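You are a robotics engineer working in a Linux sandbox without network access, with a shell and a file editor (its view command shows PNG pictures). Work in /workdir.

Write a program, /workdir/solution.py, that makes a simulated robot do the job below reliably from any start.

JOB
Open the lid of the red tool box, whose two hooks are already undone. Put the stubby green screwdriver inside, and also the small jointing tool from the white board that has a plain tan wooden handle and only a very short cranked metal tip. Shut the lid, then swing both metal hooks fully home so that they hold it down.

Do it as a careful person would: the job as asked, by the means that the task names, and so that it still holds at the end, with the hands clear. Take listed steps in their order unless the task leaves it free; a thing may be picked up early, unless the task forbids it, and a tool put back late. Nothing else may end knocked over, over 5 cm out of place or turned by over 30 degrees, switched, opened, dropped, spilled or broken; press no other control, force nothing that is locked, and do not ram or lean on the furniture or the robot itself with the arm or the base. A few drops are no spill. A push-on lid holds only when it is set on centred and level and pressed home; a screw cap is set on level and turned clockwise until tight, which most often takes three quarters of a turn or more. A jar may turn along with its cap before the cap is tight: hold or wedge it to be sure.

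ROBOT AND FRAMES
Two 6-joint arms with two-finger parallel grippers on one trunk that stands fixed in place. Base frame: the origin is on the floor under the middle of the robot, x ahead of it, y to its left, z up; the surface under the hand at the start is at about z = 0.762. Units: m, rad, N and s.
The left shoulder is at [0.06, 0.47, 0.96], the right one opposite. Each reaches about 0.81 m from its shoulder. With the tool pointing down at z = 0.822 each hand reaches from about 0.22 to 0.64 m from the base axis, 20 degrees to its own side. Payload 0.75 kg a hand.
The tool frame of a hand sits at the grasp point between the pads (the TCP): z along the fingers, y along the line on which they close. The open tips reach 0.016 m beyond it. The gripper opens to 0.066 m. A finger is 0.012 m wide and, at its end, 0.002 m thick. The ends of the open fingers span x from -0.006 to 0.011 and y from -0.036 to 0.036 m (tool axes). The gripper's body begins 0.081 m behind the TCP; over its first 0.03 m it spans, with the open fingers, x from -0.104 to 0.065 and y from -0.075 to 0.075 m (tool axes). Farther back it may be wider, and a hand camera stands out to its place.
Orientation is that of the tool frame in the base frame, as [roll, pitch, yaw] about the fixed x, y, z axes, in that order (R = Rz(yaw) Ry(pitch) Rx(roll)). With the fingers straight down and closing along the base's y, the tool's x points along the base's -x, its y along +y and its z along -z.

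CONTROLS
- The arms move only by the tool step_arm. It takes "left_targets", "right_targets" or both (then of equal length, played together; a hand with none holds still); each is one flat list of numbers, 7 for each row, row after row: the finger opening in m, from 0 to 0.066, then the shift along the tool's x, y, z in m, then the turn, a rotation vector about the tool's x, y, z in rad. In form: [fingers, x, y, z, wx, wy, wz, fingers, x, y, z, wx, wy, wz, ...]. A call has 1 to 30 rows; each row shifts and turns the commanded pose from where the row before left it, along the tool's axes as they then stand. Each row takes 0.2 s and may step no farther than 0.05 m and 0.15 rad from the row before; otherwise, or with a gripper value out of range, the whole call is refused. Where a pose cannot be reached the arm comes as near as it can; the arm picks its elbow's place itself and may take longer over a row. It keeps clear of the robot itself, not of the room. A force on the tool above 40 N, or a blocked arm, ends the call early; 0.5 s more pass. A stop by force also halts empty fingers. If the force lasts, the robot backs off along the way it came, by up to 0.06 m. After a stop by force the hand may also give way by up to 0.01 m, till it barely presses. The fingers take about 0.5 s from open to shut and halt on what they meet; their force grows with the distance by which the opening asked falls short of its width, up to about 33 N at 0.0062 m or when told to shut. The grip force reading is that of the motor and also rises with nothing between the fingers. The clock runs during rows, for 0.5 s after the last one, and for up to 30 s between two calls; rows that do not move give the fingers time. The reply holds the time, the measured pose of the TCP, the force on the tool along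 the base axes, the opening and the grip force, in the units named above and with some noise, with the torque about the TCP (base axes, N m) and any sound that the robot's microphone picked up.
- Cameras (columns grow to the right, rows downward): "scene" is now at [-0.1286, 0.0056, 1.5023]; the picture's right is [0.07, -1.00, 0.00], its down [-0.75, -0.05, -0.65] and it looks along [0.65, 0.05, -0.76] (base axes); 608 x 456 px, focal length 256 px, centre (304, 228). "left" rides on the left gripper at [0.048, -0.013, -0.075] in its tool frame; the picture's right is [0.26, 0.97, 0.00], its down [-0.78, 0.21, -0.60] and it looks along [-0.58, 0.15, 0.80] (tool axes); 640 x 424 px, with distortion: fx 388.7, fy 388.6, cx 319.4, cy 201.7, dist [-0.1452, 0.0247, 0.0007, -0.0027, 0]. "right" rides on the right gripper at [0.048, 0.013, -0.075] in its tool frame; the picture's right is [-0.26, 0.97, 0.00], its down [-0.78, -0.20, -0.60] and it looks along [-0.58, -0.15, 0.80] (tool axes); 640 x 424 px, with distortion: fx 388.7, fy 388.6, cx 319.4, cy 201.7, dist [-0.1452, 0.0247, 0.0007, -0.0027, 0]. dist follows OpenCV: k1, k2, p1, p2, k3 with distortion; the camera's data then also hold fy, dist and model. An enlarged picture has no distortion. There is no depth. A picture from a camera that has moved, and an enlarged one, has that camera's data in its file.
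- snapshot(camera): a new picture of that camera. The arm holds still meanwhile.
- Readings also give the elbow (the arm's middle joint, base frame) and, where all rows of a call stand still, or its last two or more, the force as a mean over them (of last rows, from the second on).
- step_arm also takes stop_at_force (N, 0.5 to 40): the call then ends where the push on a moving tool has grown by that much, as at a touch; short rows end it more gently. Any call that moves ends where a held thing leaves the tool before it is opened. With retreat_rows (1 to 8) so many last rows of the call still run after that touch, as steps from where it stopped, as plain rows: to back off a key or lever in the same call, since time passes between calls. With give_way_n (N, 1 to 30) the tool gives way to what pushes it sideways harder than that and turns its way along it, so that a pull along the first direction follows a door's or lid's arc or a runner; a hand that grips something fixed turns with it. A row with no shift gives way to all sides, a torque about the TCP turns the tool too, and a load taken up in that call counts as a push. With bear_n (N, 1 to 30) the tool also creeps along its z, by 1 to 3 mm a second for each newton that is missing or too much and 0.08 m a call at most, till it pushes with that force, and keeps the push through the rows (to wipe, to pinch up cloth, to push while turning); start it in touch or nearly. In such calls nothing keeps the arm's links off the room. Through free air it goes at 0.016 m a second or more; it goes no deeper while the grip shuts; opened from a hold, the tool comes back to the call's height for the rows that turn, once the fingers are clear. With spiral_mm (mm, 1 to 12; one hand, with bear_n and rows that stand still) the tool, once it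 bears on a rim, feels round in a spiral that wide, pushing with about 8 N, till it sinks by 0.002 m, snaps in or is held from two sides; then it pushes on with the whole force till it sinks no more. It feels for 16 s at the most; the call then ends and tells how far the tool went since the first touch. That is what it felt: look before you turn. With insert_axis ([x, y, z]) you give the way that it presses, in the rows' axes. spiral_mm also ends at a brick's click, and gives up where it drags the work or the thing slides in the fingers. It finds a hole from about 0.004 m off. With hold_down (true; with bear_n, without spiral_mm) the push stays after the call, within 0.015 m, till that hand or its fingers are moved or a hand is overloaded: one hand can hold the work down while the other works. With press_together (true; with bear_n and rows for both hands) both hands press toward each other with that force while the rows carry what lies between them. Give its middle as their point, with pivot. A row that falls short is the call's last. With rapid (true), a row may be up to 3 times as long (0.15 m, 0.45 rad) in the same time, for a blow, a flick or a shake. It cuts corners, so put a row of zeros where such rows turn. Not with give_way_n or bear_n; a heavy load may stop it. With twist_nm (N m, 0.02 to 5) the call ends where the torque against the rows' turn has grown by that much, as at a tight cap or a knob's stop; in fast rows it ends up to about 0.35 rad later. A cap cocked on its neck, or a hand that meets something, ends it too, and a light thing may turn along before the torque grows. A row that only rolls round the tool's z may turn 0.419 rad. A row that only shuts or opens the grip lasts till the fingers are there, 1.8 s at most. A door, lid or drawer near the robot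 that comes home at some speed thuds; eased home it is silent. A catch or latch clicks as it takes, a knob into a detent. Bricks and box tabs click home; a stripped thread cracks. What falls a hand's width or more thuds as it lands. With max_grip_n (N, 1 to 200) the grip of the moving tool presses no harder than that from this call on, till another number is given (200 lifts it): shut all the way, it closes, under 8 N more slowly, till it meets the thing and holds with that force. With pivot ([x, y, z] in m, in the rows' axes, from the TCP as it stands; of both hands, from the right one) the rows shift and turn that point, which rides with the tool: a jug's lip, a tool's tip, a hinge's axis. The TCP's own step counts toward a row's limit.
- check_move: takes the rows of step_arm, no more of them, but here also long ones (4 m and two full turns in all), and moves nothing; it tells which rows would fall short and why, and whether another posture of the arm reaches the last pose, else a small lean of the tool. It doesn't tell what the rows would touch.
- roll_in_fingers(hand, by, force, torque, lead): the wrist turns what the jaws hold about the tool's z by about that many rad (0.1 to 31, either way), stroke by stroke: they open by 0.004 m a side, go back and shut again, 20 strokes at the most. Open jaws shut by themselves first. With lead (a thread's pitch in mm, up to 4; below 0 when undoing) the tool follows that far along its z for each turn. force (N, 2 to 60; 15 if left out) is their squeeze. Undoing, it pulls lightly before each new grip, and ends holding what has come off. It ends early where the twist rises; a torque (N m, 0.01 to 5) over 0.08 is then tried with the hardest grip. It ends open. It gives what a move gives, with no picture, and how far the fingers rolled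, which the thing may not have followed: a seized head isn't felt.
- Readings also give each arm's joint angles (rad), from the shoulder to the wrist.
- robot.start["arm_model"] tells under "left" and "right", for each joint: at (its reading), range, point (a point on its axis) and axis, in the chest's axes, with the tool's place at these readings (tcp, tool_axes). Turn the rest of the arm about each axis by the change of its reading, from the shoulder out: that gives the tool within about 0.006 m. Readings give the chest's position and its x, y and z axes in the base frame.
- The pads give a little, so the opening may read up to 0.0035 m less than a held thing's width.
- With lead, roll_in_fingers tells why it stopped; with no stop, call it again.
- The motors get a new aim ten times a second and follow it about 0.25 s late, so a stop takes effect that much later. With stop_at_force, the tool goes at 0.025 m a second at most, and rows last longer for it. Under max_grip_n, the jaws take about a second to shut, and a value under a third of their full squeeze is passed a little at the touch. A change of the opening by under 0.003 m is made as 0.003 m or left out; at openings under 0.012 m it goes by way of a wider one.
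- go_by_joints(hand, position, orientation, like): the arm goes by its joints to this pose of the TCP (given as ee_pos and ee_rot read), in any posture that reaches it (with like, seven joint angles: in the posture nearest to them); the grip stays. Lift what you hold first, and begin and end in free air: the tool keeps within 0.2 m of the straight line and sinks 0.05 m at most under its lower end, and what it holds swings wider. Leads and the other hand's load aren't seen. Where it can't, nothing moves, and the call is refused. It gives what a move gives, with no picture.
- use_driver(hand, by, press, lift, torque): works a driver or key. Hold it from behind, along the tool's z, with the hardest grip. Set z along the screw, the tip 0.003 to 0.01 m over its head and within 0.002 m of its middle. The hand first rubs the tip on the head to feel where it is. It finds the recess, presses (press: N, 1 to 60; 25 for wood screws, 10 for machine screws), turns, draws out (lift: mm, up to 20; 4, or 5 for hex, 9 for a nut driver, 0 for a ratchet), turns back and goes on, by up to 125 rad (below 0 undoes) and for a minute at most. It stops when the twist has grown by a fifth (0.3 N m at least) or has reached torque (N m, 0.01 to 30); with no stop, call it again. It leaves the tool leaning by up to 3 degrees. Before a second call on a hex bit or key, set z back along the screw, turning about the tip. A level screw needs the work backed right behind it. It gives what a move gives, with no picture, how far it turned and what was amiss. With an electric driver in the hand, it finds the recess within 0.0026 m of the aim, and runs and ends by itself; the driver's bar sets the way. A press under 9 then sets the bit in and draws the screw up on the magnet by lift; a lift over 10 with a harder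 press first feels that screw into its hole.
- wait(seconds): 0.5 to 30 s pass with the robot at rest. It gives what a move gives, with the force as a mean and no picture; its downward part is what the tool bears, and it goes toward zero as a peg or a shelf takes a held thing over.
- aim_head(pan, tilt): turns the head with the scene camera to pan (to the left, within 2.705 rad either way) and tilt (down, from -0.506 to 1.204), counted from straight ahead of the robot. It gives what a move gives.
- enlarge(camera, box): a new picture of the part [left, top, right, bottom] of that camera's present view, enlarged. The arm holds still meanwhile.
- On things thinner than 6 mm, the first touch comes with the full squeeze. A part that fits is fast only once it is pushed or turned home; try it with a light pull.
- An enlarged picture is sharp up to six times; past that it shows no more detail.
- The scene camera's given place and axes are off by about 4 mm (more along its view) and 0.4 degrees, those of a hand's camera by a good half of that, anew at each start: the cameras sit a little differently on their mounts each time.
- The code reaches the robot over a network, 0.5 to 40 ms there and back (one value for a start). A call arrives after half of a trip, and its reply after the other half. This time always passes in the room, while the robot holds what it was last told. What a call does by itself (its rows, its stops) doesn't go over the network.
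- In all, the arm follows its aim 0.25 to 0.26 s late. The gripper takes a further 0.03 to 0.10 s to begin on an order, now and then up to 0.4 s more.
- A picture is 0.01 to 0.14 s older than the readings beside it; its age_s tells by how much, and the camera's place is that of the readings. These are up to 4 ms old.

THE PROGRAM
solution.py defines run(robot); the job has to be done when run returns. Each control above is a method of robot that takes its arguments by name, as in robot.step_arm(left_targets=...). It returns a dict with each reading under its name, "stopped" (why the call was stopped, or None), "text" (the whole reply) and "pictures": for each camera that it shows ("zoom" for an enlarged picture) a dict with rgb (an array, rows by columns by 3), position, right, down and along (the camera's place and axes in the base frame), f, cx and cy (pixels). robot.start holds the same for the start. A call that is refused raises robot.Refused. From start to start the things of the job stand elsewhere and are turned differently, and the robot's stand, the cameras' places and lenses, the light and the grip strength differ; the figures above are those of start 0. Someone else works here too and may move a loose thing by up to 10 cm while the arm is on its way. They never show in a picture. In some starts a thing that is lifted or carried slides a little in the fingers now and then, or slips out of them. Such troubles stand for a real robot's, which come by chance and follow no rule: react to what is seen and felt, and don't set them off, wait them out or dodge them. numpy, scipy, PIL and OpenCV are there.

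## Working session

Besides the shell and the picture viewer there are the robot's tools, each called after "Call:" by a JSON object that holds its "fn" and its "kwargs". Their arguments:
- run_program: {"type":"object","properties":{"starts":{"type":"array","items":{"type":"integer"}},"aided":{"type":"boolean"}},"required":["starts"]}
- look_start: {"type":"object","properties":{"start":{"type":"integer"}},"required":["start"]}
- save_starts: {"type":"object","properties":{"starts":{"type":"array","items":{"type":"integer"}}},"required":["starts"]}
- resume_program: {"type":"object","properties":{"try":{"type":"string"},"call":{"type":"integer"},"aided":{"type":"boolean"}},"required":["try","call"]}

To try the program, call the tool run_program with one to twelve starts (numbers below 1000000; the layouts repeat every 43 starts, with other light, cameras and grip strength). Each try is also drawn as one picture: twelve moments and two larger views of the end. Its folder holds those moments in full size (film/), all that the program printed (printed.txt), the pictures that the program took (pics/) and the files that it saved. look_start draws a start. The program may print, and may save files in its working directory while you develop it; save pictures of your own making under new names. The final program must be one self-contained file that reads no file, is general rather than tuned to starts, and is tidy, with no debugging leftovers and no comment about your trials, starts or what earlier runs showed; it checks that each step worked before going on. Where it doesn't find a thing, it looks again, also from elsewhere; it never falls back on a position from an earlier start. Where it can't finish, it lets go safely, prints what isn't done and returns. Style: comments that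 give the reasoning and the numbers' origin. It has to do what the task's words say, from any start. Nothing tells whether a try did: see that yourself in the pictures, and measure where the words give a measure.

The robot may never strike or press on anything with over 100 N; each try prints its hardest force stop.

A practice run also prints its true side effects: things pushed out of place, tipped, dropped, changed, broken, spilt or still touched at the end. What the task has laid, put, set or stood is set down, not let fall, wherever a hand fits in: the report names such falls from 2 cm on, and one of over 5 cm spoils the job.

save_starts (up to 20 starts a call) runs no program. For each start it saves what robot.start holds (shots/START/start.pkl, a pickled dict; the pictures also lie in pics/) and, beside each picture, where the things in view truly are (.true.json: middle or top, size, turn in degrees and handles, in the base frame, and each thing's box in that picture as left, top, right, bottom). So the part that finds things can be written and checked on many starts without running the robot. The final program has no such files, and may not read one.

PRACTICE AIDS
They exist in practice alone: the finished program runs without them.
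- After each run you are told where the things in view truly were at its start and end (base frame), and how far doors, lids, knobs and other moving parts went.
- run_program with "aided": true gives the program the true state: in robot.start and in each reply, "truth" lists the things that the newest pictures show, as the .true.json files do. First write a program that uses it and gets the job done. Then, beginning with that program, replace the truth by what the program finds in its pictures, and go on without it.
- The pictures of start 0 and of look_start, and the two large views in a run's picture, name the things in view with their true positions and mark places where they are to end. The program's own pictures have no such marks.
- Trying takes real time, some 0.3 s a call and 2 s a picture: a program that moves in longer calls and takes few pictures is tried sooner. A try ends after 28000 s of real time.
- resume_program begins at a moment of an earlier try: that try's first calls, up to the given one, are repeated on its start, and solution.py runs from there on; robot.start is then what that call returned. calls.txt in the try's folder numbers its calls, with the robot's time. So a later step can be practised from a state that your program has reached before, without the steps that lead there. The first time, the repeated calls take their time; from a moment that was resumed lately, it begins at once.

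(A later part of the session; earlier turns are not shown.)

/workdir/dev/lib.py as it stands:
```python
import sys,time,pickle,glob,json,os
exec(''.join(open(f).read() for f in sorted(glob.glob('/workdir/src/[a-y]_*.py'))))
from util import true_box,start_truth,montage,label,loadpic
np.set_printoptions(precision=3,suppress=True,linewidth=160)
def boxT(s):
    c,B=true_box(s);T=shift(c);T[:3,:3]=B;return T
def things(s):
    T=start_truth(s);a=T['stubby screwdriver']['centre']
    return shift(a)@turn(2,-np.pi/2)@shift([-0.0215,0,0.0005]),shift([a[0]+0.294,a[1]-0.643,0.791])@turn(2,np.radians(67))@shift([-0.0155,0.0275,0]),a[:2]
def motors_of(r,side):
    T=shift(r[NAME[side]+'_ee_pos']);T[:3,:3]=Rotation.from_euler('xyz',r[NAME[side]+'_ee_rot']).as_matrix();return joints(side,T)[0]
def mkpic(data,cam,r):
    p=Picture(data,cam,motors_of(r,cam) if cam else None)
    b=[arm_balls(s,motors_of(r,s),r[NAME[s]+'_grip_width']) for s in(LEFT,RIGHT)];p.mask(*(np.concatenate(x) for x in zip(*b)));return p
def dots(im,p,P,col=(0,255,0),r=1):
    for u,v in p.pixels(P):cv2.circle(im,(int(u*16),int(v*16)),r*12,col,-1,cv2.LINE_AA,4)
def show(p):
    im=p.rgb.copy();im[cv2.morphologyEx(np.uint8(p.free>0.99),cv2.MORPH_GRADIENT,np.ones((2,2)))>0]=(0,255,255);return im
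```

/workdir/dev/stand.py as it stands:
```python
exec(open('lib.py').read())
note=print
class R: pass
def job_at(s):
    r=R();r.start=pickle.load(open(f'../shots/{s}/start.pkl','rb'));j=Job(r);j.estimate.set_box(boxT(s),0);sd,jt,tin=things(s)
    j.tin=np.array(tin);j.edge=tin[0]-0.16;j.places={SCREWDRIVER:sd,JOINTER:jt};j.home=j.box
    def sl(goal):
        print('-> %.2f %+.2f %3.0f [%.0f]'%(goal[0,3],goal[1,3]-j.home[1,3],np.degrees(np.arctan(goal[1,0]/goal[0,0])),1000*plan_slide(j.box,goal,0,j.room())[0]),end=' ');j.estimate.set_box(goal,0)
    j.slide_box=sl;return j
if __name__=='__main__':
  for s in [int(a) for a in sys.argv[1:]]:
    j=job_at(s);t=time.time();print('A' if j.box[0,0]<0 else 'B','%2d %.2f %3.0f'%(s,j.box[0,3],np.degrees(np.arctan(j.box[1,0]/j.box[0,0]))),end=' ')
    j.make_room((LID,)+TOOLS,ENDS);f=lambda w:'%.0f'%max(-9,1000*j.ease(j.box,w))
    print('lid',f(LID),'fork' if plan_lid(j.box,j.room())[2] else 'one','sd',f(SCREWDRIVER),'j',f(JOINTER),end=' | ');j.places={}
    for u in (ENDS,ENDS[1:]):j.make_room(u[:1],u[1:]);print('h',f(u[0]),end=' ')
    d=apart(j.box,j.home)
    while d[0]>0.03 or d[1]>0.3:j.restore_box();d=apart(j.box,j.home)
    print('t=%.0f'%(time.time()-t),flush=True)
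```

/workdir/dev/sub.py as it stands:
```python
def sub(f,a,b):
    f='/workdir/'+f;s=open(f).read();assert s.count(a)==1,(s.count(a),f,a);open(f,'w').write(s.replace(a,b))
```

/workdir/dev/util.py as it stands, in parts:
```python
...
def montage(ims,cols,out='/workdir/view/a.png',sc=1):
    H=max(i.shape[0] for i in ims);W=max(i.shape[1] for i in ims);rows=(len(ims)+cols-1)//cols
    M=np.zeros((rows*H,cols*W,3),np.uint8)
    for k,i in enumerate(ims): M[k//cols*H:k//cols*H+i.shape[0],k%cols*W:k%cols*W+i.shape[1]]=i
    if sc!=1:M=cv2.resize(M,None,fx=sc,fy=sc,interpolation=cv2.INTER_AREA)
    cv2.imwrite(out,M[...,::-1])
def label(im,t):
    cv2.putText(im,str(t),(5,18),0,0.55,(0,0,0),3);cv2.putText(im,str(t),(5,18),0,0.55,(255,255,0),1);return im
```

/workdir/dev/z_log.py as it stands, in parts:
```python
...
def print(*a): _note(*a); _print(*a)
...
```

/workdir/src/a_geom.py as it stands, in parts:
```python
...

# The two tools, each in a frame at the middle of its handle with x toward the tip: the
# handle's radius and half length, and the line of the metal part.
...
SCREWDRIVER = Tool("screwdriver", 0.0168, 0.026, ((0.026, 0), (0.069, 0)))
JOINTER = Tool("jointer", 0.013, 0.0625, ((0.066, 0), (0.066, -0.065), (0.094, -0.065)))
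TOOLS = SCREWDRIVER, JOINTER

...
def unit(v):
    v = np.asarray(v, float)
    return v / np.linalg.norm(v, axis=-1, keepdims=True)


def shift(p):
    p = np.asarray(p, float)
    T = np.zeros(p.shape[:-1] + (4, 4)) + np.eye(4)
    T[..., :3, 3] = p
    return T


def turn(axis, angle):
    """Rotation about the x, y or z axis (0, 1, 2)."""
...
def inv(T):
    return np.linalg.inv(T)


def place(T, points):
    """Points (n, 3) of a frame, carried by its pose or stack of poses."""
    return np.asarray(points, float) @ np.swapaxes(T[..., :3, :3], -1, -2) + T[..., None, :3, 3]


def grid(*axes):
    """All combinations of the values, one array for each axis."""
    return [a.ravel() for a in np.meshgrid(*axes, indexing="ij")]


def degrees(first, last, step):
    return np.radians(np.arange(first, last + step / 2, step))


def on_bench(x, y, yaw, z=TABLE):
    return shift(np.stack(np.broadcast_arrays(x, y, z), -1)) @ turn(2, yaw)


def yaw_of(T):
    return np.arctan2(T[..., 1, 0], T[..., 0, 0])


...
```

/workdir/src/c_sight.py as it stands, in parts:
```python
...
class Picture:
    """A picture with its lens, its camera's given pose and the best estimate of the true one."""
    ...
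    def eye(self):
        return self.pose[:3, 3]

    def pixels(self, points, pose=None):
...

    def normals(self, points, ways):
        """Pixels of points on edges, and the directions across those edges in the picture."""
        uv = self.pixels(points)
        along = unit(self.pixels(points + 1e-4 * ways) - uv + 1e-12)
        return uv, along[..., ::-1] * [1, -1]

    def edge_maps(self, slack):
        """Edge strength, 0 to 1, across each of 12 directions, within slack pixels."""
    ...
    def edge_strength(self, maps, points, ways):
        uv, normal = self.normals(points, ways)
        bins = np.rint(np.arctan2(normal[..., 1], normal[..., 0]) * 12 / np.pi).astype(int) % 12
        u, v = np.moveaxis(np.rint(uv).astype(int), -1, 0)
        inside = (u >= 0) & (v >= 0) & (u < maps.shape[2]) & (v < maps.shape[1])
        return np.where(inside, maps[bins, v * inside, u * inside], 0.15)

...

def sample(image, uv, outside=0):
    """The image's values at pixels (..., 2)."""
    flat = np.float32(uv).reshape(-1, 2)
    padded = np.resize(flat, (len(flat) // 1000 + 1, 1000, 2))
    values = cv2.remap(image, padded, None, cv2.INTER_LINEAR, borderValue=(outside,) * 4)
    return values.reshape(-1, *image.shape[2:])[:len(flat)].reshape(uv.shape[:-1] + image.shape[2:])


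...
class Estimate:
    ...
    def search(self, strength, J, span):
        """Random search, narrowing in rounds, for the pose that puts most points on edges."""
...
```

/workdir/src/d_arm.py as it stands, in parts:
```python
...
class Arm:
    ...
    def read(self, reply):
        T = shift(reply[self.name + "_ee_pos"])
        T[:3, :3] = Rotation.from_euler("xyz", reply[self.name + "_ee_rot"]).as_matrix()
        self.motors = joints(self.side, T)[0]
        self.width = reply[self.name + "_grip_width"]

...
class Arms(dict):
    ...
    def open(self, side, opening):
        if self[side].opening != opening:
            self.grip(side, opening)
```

```bash
cd /workdir; cat /tmp/f0 /tmp/f1; grep -v 'learn.*True' runs/012_start56/notes.txt | cut -c1-190
```

```text
B  6 0.41  37 -> 0.36 +0.06  20 [18] lid 12 fork sd 13 j 12 | -> 0.36 +0.06  10 [18] h 12 -> 0.40 -0.03  40 [18] h 18 -> 0.42 -0.00  37 [19] t=544
B 21 0.41 -21 -> 0.44 -0.09 -10 [6] lid 12 one sd 2 j 2 | h 11 -> 0.38 -0.15  30 [8] h 11 -> 0.41 -0.02 -16 [2] t=529
[0] > survey
[4] front [(0.2800000011920929, 0.23000000417232513, 61), (0.20000000298023224, 0.15000000596046448, 31)]
[5] tin 0.83008623 [0.388 0.311] 0.23099999999999987
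[5] > calibrate
[15] > survey
[16] lid [1.14 0.9 ]
[16] > find screwdriver
[17] > find jointer
[21] > slide_box
[28] slide [array([-2. ,  1.9, -0.6]), array([-1.8,  0.6,  0.3])]
[29] force 36
[29] slide [array([ 8.7, 12.9, -3.2]), array([10.4, -7. , -5.3])]
[30]   truth tool box [0.445, -0.072, 0.822] -> [0.435, -0.068, 0.822] 87.0
[30] slide [array([ 7.3, 15.8, -2.7]), array([18.1, -4.9, -6.6])]
[31] slide [array([1.2, 1.9, 0.2]), array([ 0.1,  0.6, -3.9])]
[32] slide [array([ 0.2, -0.5, -0.4]), array([-0.5,  1.1, -5.1])]
[32] goal [ 0.42  -0.071] 0.0
[32] > survey
[36] lid [1.1  0.91]
[36] > slide_box
[42] slide [array([ 1. , -1.1, -2.2]), array([-0.4, -1.1,  2.1])]
[43] force 37
[43] slide [array([ 8.2, 10.6, -4.9]), array([ 9.6, -9.2, -3.5])]
[44] slide [array([ 4. , 17.2, -3. ]), array([19.8, -3.4, -6.7])]
[45] slide [array([-0.9,  0.2, -1.3]), array([-0.1,  0.4, -3.1])]
[46] slide [array([ 0.1,  0.2, -1.3]), array([-3.1,  1.7, -6.1])]
[46] goal [ 0.42  -0.071] 0.0
[46] > survey
[49] lid [1.09 0.9 ]
[49] > slide_box
[55] slide [array([ 0.1, -0.1, -1.6]), array([-1. , -1.8,  1.1])]
[56] force 35
[56] slide [array([ 7.7, 10.9, -4. ]), array([11.7, -9.6, -3.8])]
[57]   truth tool box [0.438, -0.069, 0.822] -> [0.428, -0.067, 0.822] 89.0
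[57] slide [array([ 5.8, 16.2, -2.9]), array([21.1, -4.9, -6.5])]
[58] slide [array([ 0. , -0.3, -0.7]), array([ 2.3, -0.8, -3. ])]
[59] slide [array([-0.2,  1.3, -1.9]), array([ 2.2,  0.5, -4.7])]
[59] goal [ 0.42  -0.071] 0.0
[59] > survey
[62] lid [1.11 0.92]
[62] > open_lid
[62] > take_handle -1
[68]   settle -1 1.1
[70]   truth tool box [0.426, -0.069, 0.822] -> [0.418, -0.064, 0.822] 89.0
[70] force 31
[73]   settle -1 5.7
[75] force 33
[77] force 33
[84] > survey
[86] lid [1.01 1.26]
[86] > pick screwdriver
[92]   settle -1 2.3
[97]   settle -1 1.7
[98] grip screwdriver 0.0339
[99]   truth stubby screwdriver [0.379, 0.31, 0.94] -> [0.401, 0.326, 0.939] -96.0
[99] STOPPED stopped in row 5 (left hand): the held thing left the tool; the commanded pose is now the measured one
[99] Trouble: stopped in row 5 (left hand): the held thing left the tool; the commanded pose is now the measured one
[100] > survey
[102] lid [1.01 1.25]
[102] > put
[102] Trouble: the screwdriver has slipped out of the fingers
[102] > survey
[103] lid [1.01 1.25]
[103] > find screwdriver
[104] > pick screwdriver
[110]   settle -1 1.6
[113]   settle -1 1.8
[114] grip screwdriver 0.0333
[115]   truth stubby screwdriver [0.402, 0.326, 0.94] -> [0.398, 0.326, 1.01] -97.0
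[115] > put
[116]   truth stubby screwdriver [0.398, 0.326, 1.01] -> [0.426, 0.215, 0.779] 5.0
[116] STOPPED stopped in row 8 (left hand): the held thing left the tool; the commanded pose is now the measured one
[116] TEXT heard: thud
[116] Trouble: stopped in row 8 (left hand): the held thing left the tool; the commanded pose is now the measured one
[116] > survey
[118] lid [1.   1.26]
[118] > put
[118] Trouble: the screwdriver has slipped out of the fingers
[118] > survey
[119] lid [1.01 1.25]
[119] > find screwdriver
[120] > pick screwdriver
[120] Trouble: no hand can both take the screwdriver and lay it in the box
[120] Not done
[120] cpu 161
```

View /workdir/runs/012_start56/film.png

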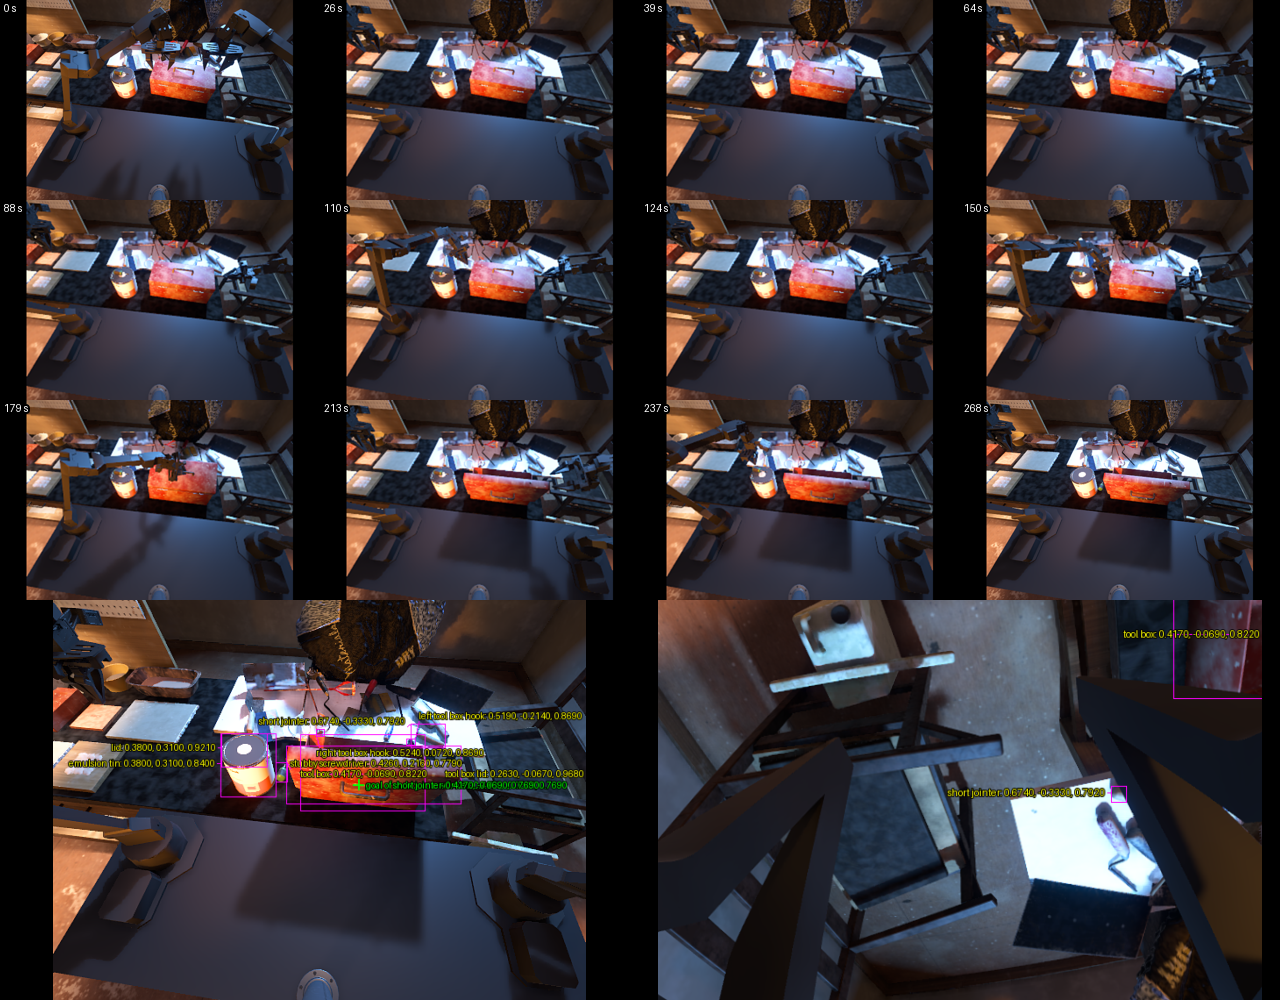

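```bash
cd /workdir; grep -v 'learn.*True' runs/012_start43/notes.txt | grep -v 'survey\|settle' | cut -c1-150; grep -A4 'goal' runs/012_start43/notes.txt | grep learn | cut -c1-150; sed -n 28,34p runs/012_start56/calls.txt | cut -c1-250
```

```text
[4] front [(0.3199999928474426, 0.2800000011920929, 62), (0.20999999344348907, 0.17000000178813934, 37)]
[5] tin 0.8005781 [0.389 0.409] 0.22499999999999987
[5] > calibrate
[16] lid [1.14 1.  ]
[16] > find screwdriver
[17] > find jointer
[21] > slide_box
[27] slide [array([-0.2,  0.8,  0.5]), array([ 1. , -0.9,  1. ])]
[28] force 36
[28] slide [array([ 6.5, 17.2, -9.8]), array([ 3.5, -4.6, -3. ])]
[29]   truth tool box [0.408, 0.036, 0.822] -> [0.383, 0.042, 0.822] 79.0
[29] slide [array([ 4.9, 20.8, -7.2]), array([11.2, -1.3, -3. ])]
[30]   truth tool box [0.383, 0.042, 0.822] -> [0.378, 0.037, 0.822] 80.0
[30] slide [array([-1. , -1.1, -2.1]), array([-0.4,  0.5, -1.3])]
[31] slide [array([-0.3, -0.6, -2.7]), array([-0.1,  1. , -1.9])]
[31] goal [0.38  0.033] -10.0
[34] lid [1.13 0.99]
[34] > open_lid
[34] > take_handle -1
[57] lid [1.04 1.22]
[57] > pick screwdriver
[67] grip screwdriver 0.0325
[68]   truth stubby screwdriver [0.378, 0.41, 0.939] -> [0.379, 0.413, 1.011] -89.0
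[68] > put
[69]   truth stubby screwdriver [0.379, 0.413, 1.011] -> [0.373, 0.103, 0.945] -98.0
[71]   truth stubby screwdriver [0.373, 0.102, 0.945] -> [0.368, 0.102, 0.846] -98.0
[72]   truth stubby screwdriver [0.368, 0.102, 0.846] -> [0.368, 0.106, 0.793] -97.0
[73]   truth stubby screwdriver [0.368, 0.106, 0.793] -> [0.372, 0.101, 0.797] -98.0
[75]   truth stubby screwdriver [0.369, 0.102, 0.796] -> [0.356, 0.095, 0.782] -101.0
[79] lid [1.04 1.22]
[79] > pick jointer
[81]   learn 1 False 0 box [0.383 0.037] -9.4 (array([ 4.9, -2.1]), 'lid', 105.0)
[83]   learn 1 False 0 box [0.383 0.037] -9.4 (array([ 4.9, -2.1]), 'lid', 105.0)
[85]   learn 1 False 0 box [0.383 0.037] -9.4 (array([ 4.9, -2.1]), 'lid', 105.0)
[88] grip jointer 0.0235
[89]   truth short jointer [0.669, -0.231, 0.792] -> [0.668, -0.228, 0.856] 61.0
[89] > put
[90]   truth short jointer [0.668, -0.228, 0.856] -> [0.343, -0.008, 0.949] 144.0
[92]   truth short jointer [0.343, -0.008, 0.949] -> [0.341, -0.008, 0.846] 145.0
[93]   truth short jointer [0.341, -0.008, 0.846] -> [0.343, -0.009, 0.798] 145.0
[94]   truth short jointer [0.343, -0.009, 0.798] -> [0.35, -0.01, 0.778] 144.0
[98] lid [1.03 1.22]
[98] > shut_lid
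[105] > take_handle -1
[118] lid [1.13 0.99]
[118] > shut_hook -1
[125] hook pressed [4.677 4.096 3.578]
[126] > hook_angle -1
[129] hook -1 0.43 0.25 0
[131] lid [1.13 0.98]
[131] > shut_hook 1
[138] hook pressed [3.767 0.973 1.911]
[139] > hook_angle 1
[142] hook 1 0.46 0.3 -1
[144] lid [1.14 0.98]
[144] > slide_box
[151] slide [array([1.1, 0. , 1.4]), array([ 0.4, -0.8, -0.3])]
[152] force 37
[152] slide [array([ 9.7, 15.2, -9.3]), array([ 4.9, -7.1, -3.7])]
[153]   truth stubby screwdriver [0.359, 0.101, 0.782] -> [0.396, 0.102, 0.782] -109.0
[153]   truth tool box [0.381, 0.045, 0.822] -> [0.41, 0.044, 0.822] 73.0
[153]   truth short jointer [0.353, -0.005, 0.778] -> [0.375, -0.002, 0.778] 137.0
[153] slide [array([ 5.1, 21.2, -9.5]), array([ 0.8, -1.2, -5.6])]
[154] slide [array([-1.4, -0.7, -1.6]), array([-0.9,  0.9, -1.5])]
[155] slide [array([-0.4, -1.7, -2.3]), array([-0.8,  0.5, -1.4])]
[155] goal [0.418 0.033] -16.620657106330533
[159] lid [1.15 1.02]
[159] cpu 80
[34]   learn 0 True [  0.89 359.     0.37] box [0.384 0.033] -9.5 (array([ 5.6, -4. ]), 'lid', -0.0)
[159]   learn 0 True [  0.89 364.     0.55] box [0.415 0.04 ] -16.4 (array([ 5.7, -1.5]), 'lid', -0.0)
28 74.6 s step_arm
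29 75.9 s step_arm
30 80.5 s step_arm
31 81.8 s step_arm
32 83.9 s step_arm
33 88.0 s step_arm
34 91.6 s step_arm
```

```bash
cd /workdir/dev; pkill -f stand.py; cat >> lib.py <<'E'
note=lambda *a:None
def entries(run):
    return pickle.load(open(glob.glob(f'/workdir/runs/{run}/log.pkl')[0],'rb'))
def epic(e):
    d=dict(e['data']);d['rgb']=cv2.imdecode(e['jpg'],1);p=Picture(d,e['camera'],e['motors']);p.pose=e['pose']
    h,w=p.free.shape;p.free=np.unpackbits(e['free'])[:h*w].reshape(h,w).astype(np.float32);return p
def truepose(e,tool):
    if tool is SCREWDRIVER:
        t=e['truth']['stubby screwdriver'];return shift(t['centre'])@turn(2,np.radians(t['yaw']))@shift([-0.0215,0,0.0005])
    t=e['truth']['short jointer'];return shift(t['centre'])@turn(2,np.radians(t['yaw']))@shift([-0.0155,0.0275,-0.001])
def topview(p,T,hx,hy,res):
    A,B=np.meshgrid(np.arange(*hx,res),-np.arange(*hy,res))
    return sample(p.rgb,p.pixels(place(T,np.c_[A.ravel(),B.ravel(),0*A.ravel()]))).reshape(*A.shape,3)
E
python - <<'E'
exec(open('lib.py').read())
ims=[];im2=[]
for run in('012_start56','012_start43'):
    for e in entries(run):
        if e['what'].startswith('pick') and e['camera']:
            p=epic(e);tool=JOINTER if 'joint' in e['what'] else SCREWDRIVER
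            if tool is SCREWDRIVER and len(ims)<6:
                im=topview(p,truepose(e,tool),(-0.04,0.08),(-0.03,0.03),0.0002);im[::50,::5]=255;im[::5,::50]=255;ims.append(label(im,e['call']))
            elif tool is JOINTER: 
                im=topview(p,truepose(e,tool),(-0.08,0.12),(-0.03,0.09),0.0002*5/3);im[::30,::5]=(255,0,0);im[::5,::30]=(255,0,0);im2.append(label(im,e['call']))
montage(ims+im2,3)
print(e['truth']['stubby screwdriver'],e['truth']['short jointer'])
E
```

```text
{'name': 'stubby screwdriver', 'centre': [0.394, 0.099, 0.782], 'size': [0.095, 0.036, 0.033], 'yaw': -108.0, 'tilt': 22, 'foot_top_z': [0.76, 0.805], 'handles': [[0.403, 0.124, 0.782]], 'call': 159} {'name': 'short jointer', 'centre': [0.374, -0.005, 0.778], 'size': [0.156, 0.081, 0.026], 'yaw': 137.0, 'tilt': 2, 'foot_top_z': [0.762, 0.793], 'call': 159}
```

View /workdir/view/a.png

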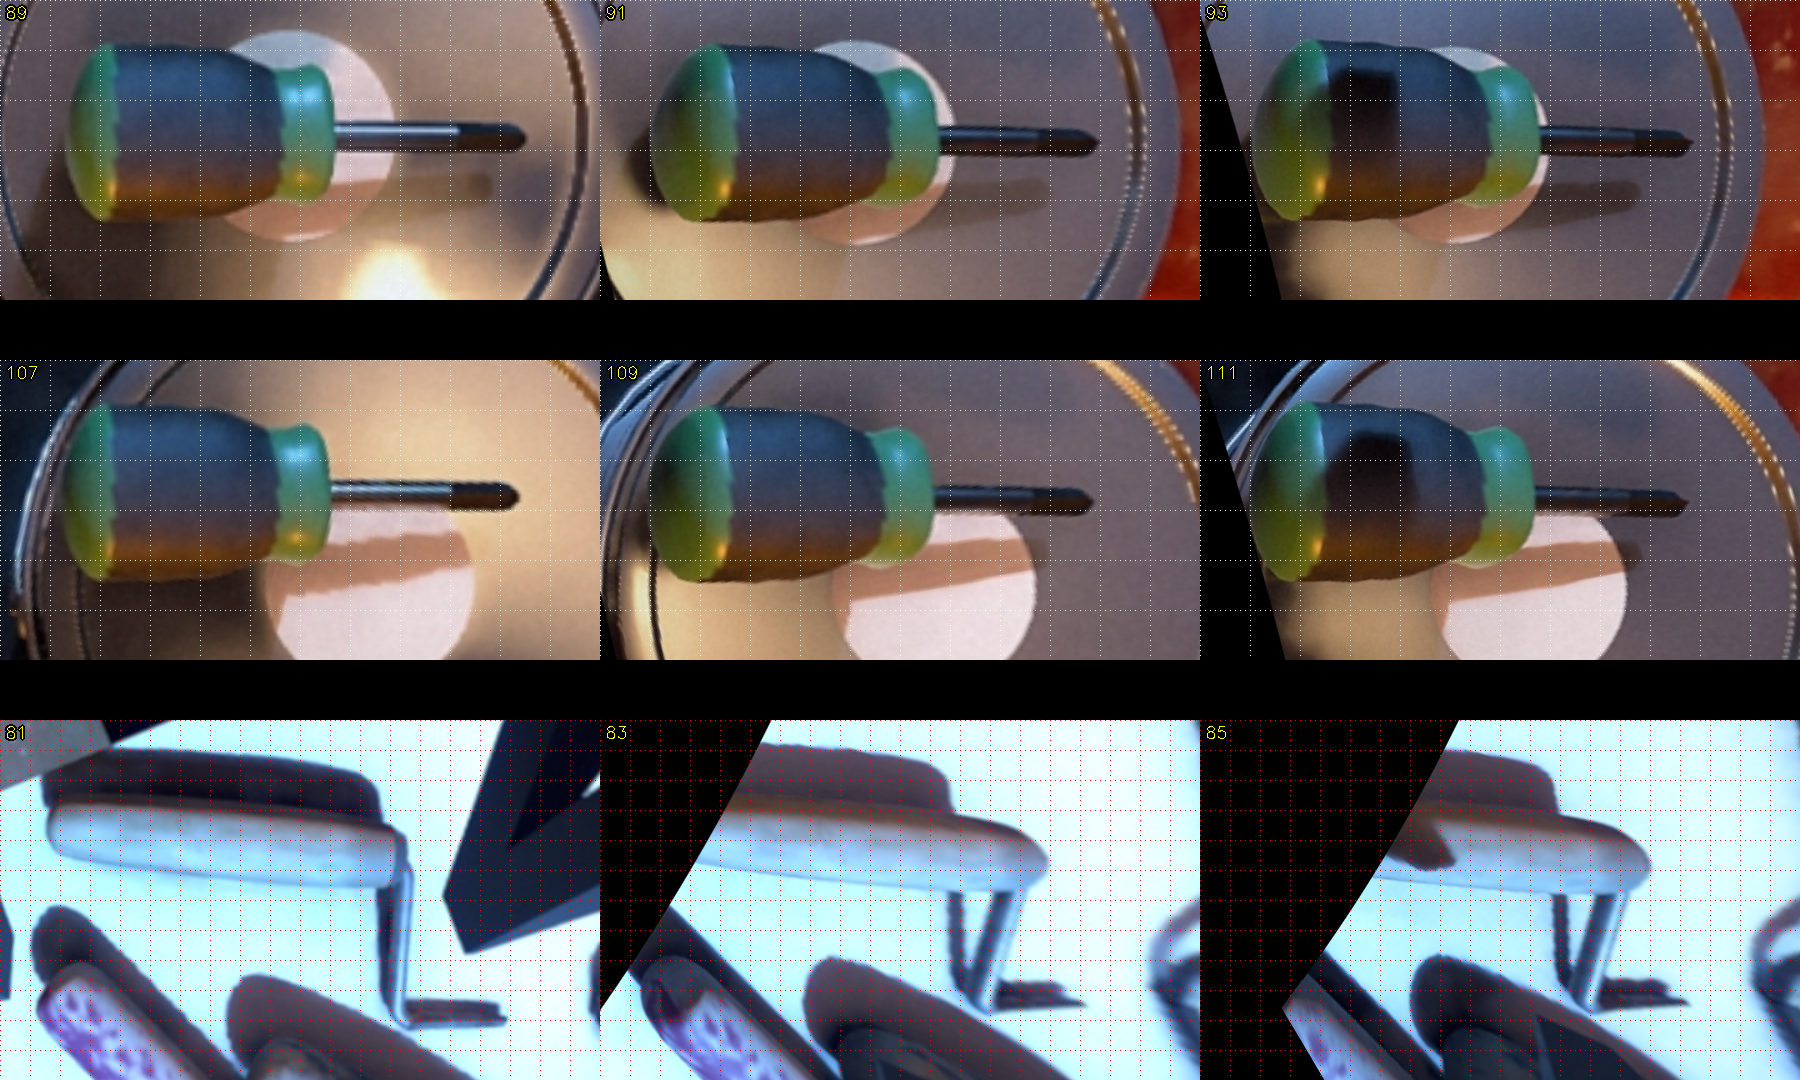

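```bash
cd /workdir/dev; python - <<'E'
f='/workdir/src/a_geom.py';s=open(f).read()
a=s.index('# The two tools, each');b=s.index('TOOLS = SCREW')
s=s[:a]+'''# The two tools, each in a frame at the middle of its handle with x toward the tip: the handle's
# radius and half length, its outline as (x, radius), and the line of the metal as (x, y).
Tool = namedtuple("Tool", "name radius half outline metal")
SCREWDRIVER = Tool("screwdriver", 0.0168, 0.027,
                   ((-0.0275, 0.004), (-0.025, 0.012), (-0.019, 0.0177), (0, 0.017),
                    (0.008, 0.0157), (0.015, 0.0132), (0.022, 0.014), (0.026, 0.011)),
                   ((0.027, 0), (0.067, 0)))
JOINTER = Tool("jointer", 0.013, 0.06,
               ((-0.06, 0.003), (-0.058, 0.008), (-0.052, 0.011), (-0.02, 0.013), (0.015, 0.013),
                (0.05, 0.0105), (0.057, 0.008), (0.06, 0.003)),
               ((0.062, 0), (0.0635, -0.055), (0.096, -0.051)))
METAL_R = 0.0028
'''+s[b:]
open(f,'w').write(s)
open('/workdir/src/e_things.py','a').write('''

def tool_rings(tool):
    """A tool as rings: centres, axes, radii, and their normals' parts along and across the axis."""
    rings = []
    for a, b in zip(np.array(tool.outline), np.array(tool.outline[1:])):
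        way, count = unit(b - a), int(np.ceil(np.linalg.norm(b - a) / (0.15 * tool.half)))
        rings += [(x, 0, 0, *X, r, -way[1], way[0])
                  for x, r in a + np.outer(np.arange(count) + 0.5, b - a) / count]
    for a, b in zip(np.array(tool.metal), np.array(tool.metal[1:])):
        rings += [(*(a + t * (b - a)), 0, *unit(b - a), 0, METAL_R, 0, 1)
                  for t in np.linspace(0.2, 0.95, 4)]
    return np.hsplit(np.array(rings), [3, 6, 7, 8])


def tool_maps(picture, tool, pixel, slack):
    """What speaks for a tool at each pixel, 0 to 1: edges by direction, then two of its colours.

    pixel is the width of a pixel at the tool, slack how far off an edge may lie.  The lamps
    are blue and orange, so only green against the mean of red and blue tells a colour for sure.
    """
    tone = np.log(cv2.GaussianBlur(picture.tone, (0, 0), max(0.0008 / pixel, 0.5)) ** 2 + 4)
    red, green, blue = np.moveaxis(tone, 2, 0)
    tint = green - (red + blue) / 2
    if tool is SCREWDRIVER:            # green ends and a grey middle
        ends = np.clip(np.minimum(tint - 0.1, green - red + 0.15) / 0.15, 0, 1)
        colours = ends, 1 - ends
    else:                              # plain wood, where the other handles are speckled
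        rough = np.abs(cv2.Laplacian(tone[..., 1], -1)) * (0.001 / pixel) ** 2
        rough = cv2.GaussianBlur(rough, (0, 0), 0.002 / pixel)
        colours = (np.exp(-(tint / 0.15) ** 2) / (1 + (rough / 0.03) ** 2),) * 2
    maps = np.r_[picture.edge_maps(int(round(slack / pixel))), colours]
    return np.pad(np.where(picture.free > 0.99, maps, UNSEEN), ((0, 0), (1, 1), (1, 1)),
                  constant_values=UNSEEN)


UNSEEN = 0.4


def tool_probes(picture, tool, poses):
    """Where to look in tool_maps for a tool at each pose: (map, row, column) and the weights."""
    centre, axis, radius, along, across = tool_rings(tool)
    sight = unit(centre - place(inv(poses), [picture.eye]))
    ahead = (sight * axis).sum(-1, keepdims=True)
    away = unit(sight - ahead * axis)
    side = np.cross(axis, away)
    # The outline lies where the surface's normal is square to the line of sight.
    cos = -along * ahead / (across * np.sqrt(1 - ahead ** 2))
    radials = [np.clip(cos, -1, 1) * away + s * np.sqrt(np.maximum(1 - cos ** 2, 0)) * side
               for s in (-1, 1)]
    points = np.concatenate([centre + radius * radial for radial in radials], 1)
    ways = np.concatenate([np.cross(along * axis + across * radial, sight) for radial in radials], 1)
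    uv, normal = picture.normals(place(poses, points), ways @ np.swapaxes(poses[:, :3, :3], 1, 2))
    metal = radius[:, 0] == METAL_R
    edges = (np.abs(cos[..., 0]) < 1) * ~metal
    edges = np.tile(0.2 * edges / (edges.sum(1, keepdims=True) + 1e-9) + 0.125 * metal / metal.sum(), 2)
    ends = (centre[:, 0] < -0.7 * tool.half) | (centre[:, 0] > 0.56 * tool.half)
    body = ~metal & (radius[:, 0] > 0.65 * tool.radius)
    skin = np.concatenate([(centre + radius * (s * side - np.sqrt(1 - s * s) * away))[:, body]
                           for s in (-0.5, 0, 0.5)], 1)
    ends = np.tile(ends[body], 3)
    colours = 0.175 / np.where(ends, ends.sum(), (~ends).sum()) + 0 * skin[..., 0]
    uv = np.rint(np.concatenate([uv, picture.pixels(place(poses, skin))], 1)).astype(int) + 1
    layers = np.concatenate([direction_bins(normal), 13 - ends + 0 * uv[:, -len(ends):, 0]], 1)
    return (layers, uv[..., 1], uv[..., 0]), np.concatenate([edges, colours], 1)


def tool_scores(picture, maps, tool, poses):
    (layers, rows, columns), weights = tool_probes(picture, tool, poses)
    rows, columns = np.clip(rows, 0, maps.shape[1] - 1), np.clip(columns, 0, maps.shape[2] - 1)
    return (weights * maps[layers, rows, columns]).sum(1)


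def lying(tool, states):
    """Poses from (x, y, z, yaw, pitch, over); a cranked tip rests on the ground on either side."""
    x, y, z, yaw, pitch, over = np.moveaxis(states, -1, 0)
    droop = 0.2 * (tool is JOINTER)
    return on_bench(x, y, yaw, z) @ turn(1, pitch) @ turn(0, np.where(over, np.pi - droop, droop))


def scan_tool(picture, tool, middle, radius):
    """Rough states of the best matches for a tool, at the height of a point and near to it."""
    pixel = 0.0015
    top = picture.from_above(middle, radius + 0.1, pixel)
    maps = np.float32(tool_maps(top, tool, pixel, 0.002))
    yaw, over = grid(degrees(0, 355, 5), range(1 + (tool is JOINTER)))
    states = np.c_[np.tile(middle, (len(yaw), 1)), yaw, 0 * yaw, over]
    (layers, rows, columns), weights = tool_probes(top, tool, lying(tool, states))
    n = int(radius / pixel)
    maps = np.pad(maps, ((0, 0), (20, 20), (20, 20)), constant_values=UNSEEN)
    found = []
    for state, *probes in zip(states, layers, rows + 20, columns + 20, np.float32(weights)):
        score = sum(w * maps[k, v - n:v + n:2, u - n:u + n:2] for k, v, u, w in zip(*probes))
        v, u = np.unravel_index(score.argmax(), score.shape)
        found.append((score.max(), *(state + pixel * np.array([2 * u - n, n - 2 * v, 0, 0, 0, 0]))))
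    return np.array(sorted(found)[::-1])


def fit_tool(picture, tool, state, free):
    """Refines a state by a narrowing random search.  Returns the score and the state."""
    random = np.random.default_rng(0)
    sight = state[:3] - picture.eye
    pixel = np.linalg.norm(sight) / picture.focal[0]
    states = state[None]
    for slack, spreads in ((0.002, (1, 0.6)), (0.0005, (0.4, 0.25, 0.12))):
        maps = tool_maps(picture, tool, pixel, slack)
        for spread in spreads:
            steps = spread * random.normal(size=(400, 6)) * [0.003, 0.003, 0.008 * free, 0.05, 0.05 * free, 0]
            steps[:, :2] += steps[:, 2:3] * sight[:2] / sight[2]       # along the line of sight
            states = np.r_[states, np.resize(states, steps.shape) + steps]
            scores = tool_scores(picture, maps, tool, lying(tool, states))
            states = states[np.argsort(-scores)[:10]]
    return scores.max(), states[0]
''')
from sub import sub
sub('src/c_sight.py',"        bins = np.rint(np.arctan2(normal[..., 1], normal[..., 0]) * 12 / np.pi).astype(int) % 12\n","")
sub('src/c_sight.py',"maps[bins, v * inside","maps[direction_bins(normal), v * inside")
sub('src/c_sight.py',"def sample(image",'''def direction_bins(normals):
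    return np.rint(np.arctan2(normals[..., 1], normals[..., 0]) * 12 / np.pi).astype(int) % 12


def sample(image''')
sub('src/c_sight.py',"    def normals(self",'''    def from_above(self, middle, radius, pixel):
        """What a camera in the same place would see of a level square if it looked straight down."""
        steps = np.arange(-radius, radius, pixel)
        x, y = np.meshgrid(middle[0] + steps, middle[1] - steps)
        uv = self.pixels(np.stack([x, y, 0 * x + middle[2]], -1))
        blur = 0.4 * pixel * self.focal[0] / np.linalg.norm(middle - self.eye)
        top = Picture(dict(rgb=sample(cv2.GaussianBlur(self.rgb, (0, 0), blur), uv),
                           position=self.eye, right=X, down=-Y, along=-Z,
                           f=(self.eye[2] - middle[2]) / pixel,
                           cx=(self.eye[0] - x[0, 0]) / pixel + 0.5,
                           cy=(y[0, 0] - self.eye[1]) / pixel + 0.5), self.camera, self.motors)
        top.free = cv2.erode(sample(self.free, uv), np.ones((3, 3)))
        return top

    def normals(self''')
E
cat > t4.py <<'E'
exec(open('lib.py').read())
def overlay(p,tool,st,col=(255,0,0),im=None):
    (l,v,u),w=tool_probes(p,tool,lying(tool,st[None]));im=show(p) if im is None else im
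    for a,b,c,k in zip(u[0],v[0],w[0],l[0]):
        if c>0 and k<12:cv2.circle(im,(int(a-1),int(b-1)),1,col,-1)
    return im
def tp(e,tool):
    T=truepose(e,tool);return T@shift([-0.002,-0.007,0])@turn(2,-0.07) if tool is JOINTER else T
if __name__=='__main__':
  ims=[]
  for run in sys.argv[1:]:
    for e in entries(run):
        w=e.get('what','')
        if w.startswith(('pick','find')):
            p=epic(e);tool=JOINTER if 'joint' in w else SCREWDRIVER;T=tp(e,tool);t=time.time()
            mid=T[:3,3]+[0.02,-0.03,0];f=scan_tool(p,tool,mid,0.3 if w.startswith('find') else 0.12);t1=time.time()
            far=np.linalg.norm(f[:,1:3]-f[0,1:3],axis=1)>0.03
            sc,st=fit_tool(p,tool,f[0,1:],e['camera']!=0)
            err=(st[:3]-T[:3,3])@T[:3,:3]*1000
            print(run[-7:],e['call'],tool.name[0],'cam',e['camera'],'%.2f %.2f | %.2f'%(f[0,0],f[far,0].max(initial=0),sc),err.round(1),np.degrees([(st[3]-yaw_of(T)+np.pi)%(2*np.pi)-np.pi,st[4]]).round(1),st[5],'%.1f %.1f'%(t1-t,time.time()-t1))
            ims.append(label(overlay(p,tool,st),e['call']))
  montage(ims[-12:],4,sc=0.75)
E
OMP_NUM_THREADS=1 python t4.py 012_start56 012_start43
```

```text
start56 17 s cam 0 0.68 0.63 | 0.66 [0.5 6.3 0. ] [-8.4  0. ] 0.0 0.3 0.2
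start56 18 j cam 0 0.62 0.59 | 0.59 [223.7   9.6   0. ] [63.8  0. ] 0.0 0.3 0.3
start56 20 j cam 1 0.70 0.63 | 0.69 [  2.2  -1.6 -21.9] [-1.1 -1. ] 0.0 0.3 0.2
start56 89 s cam -1 0.72 0.59 | 0.80 [-0.3  3.7 -7.2] [-0.4  2.6] 0.0 0.1 0.2
start56 91 s cam -1 0.77 0.58 | 0.82 [-0.7  3.4 -5.6] [-0.9  4.2] 0.0 0.1 0.2
start56 93 s cam -1 0.71 0.58 | 0.77 [-1.9  3.7 -4. ] [-1.   4.6] 0.0 0.1 0.2
start56 104 s cam 0 0.71 0.64 | 0.69 [0.1 0.4 0. ] [-6.6  0. ] 0.0 0.2 0.2
start56 107 s cam -1 0.76 0.61 | 0.82 [-2.1  3.7 -2.4] [-0.5  5.6] 0.0 0.1 0.2
start56 109 s cam -1 0.75 0.62 | 0.81 [-1.7  3.5 -5.8] [-0.5  4.8] 0.0 0.1 0.2
start56 111 s cam -1 0.71 0.57 | 0.80 [-2.6  3.4 -3.9] [-0.8  5.8] 0.0 0.1 0.2
start56 120 s cam 0 0.78 0.66 | 0.72 [ 4.1 -1.1  0. ] [-7.2  0. ] 0.0 0.2 0.2
start43 17 s cam 0 0.73 0.65 | 0.73 [5.2 2.5 0. ] [-6.4  0. ] 0.0 0.2 0.2
start43 18 j cam 0 0.64 0.63 | 0.62 [-0.6 -9.3  0. ] [-1.3  0. ] 0.0 0.3 0.3
start43 20 j cam 1 0.67 0.61 | 0.67 [  2.1 -10.4 -36. ] [ 0.  -8.9] 0.0 0.3 0.2
start43 60 s cam -1 0.73 0.59 | 0.77 [ 1.5  2.8 -5.8] [0.3 4.8] 0.0 0.1 0.2
start43 62 s cam -1 0.74 0.58 | 0.74 [ 3.   1.4 -2.9] [-0.6  5.1] 0.0 0.1 0.2
start43 64 s cam -1 0.70 0.57 | 0.73 [ 2.9  2.  -2.9] [-1.1  4. ] 0.0 0.1 0.2
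start43 81 j cam 1 0.67 0.59 | 0.63 [ -2.1  -6.6 -21.4] [-1.2 -9.4] 0.0 0.1 0.2
start43 83 j cam 1 0.62 0.58 | 0.61 [ 37.7 -16.7 -32.6] [-0.5 -3.5] 0.0 0.1 0.3
start43 85 j cam 1 0.56 0.54 | 0.50 [ 22.5 -13.6 -20.4] [-1.7 -3.7] 0.0 0.1 0.2
```

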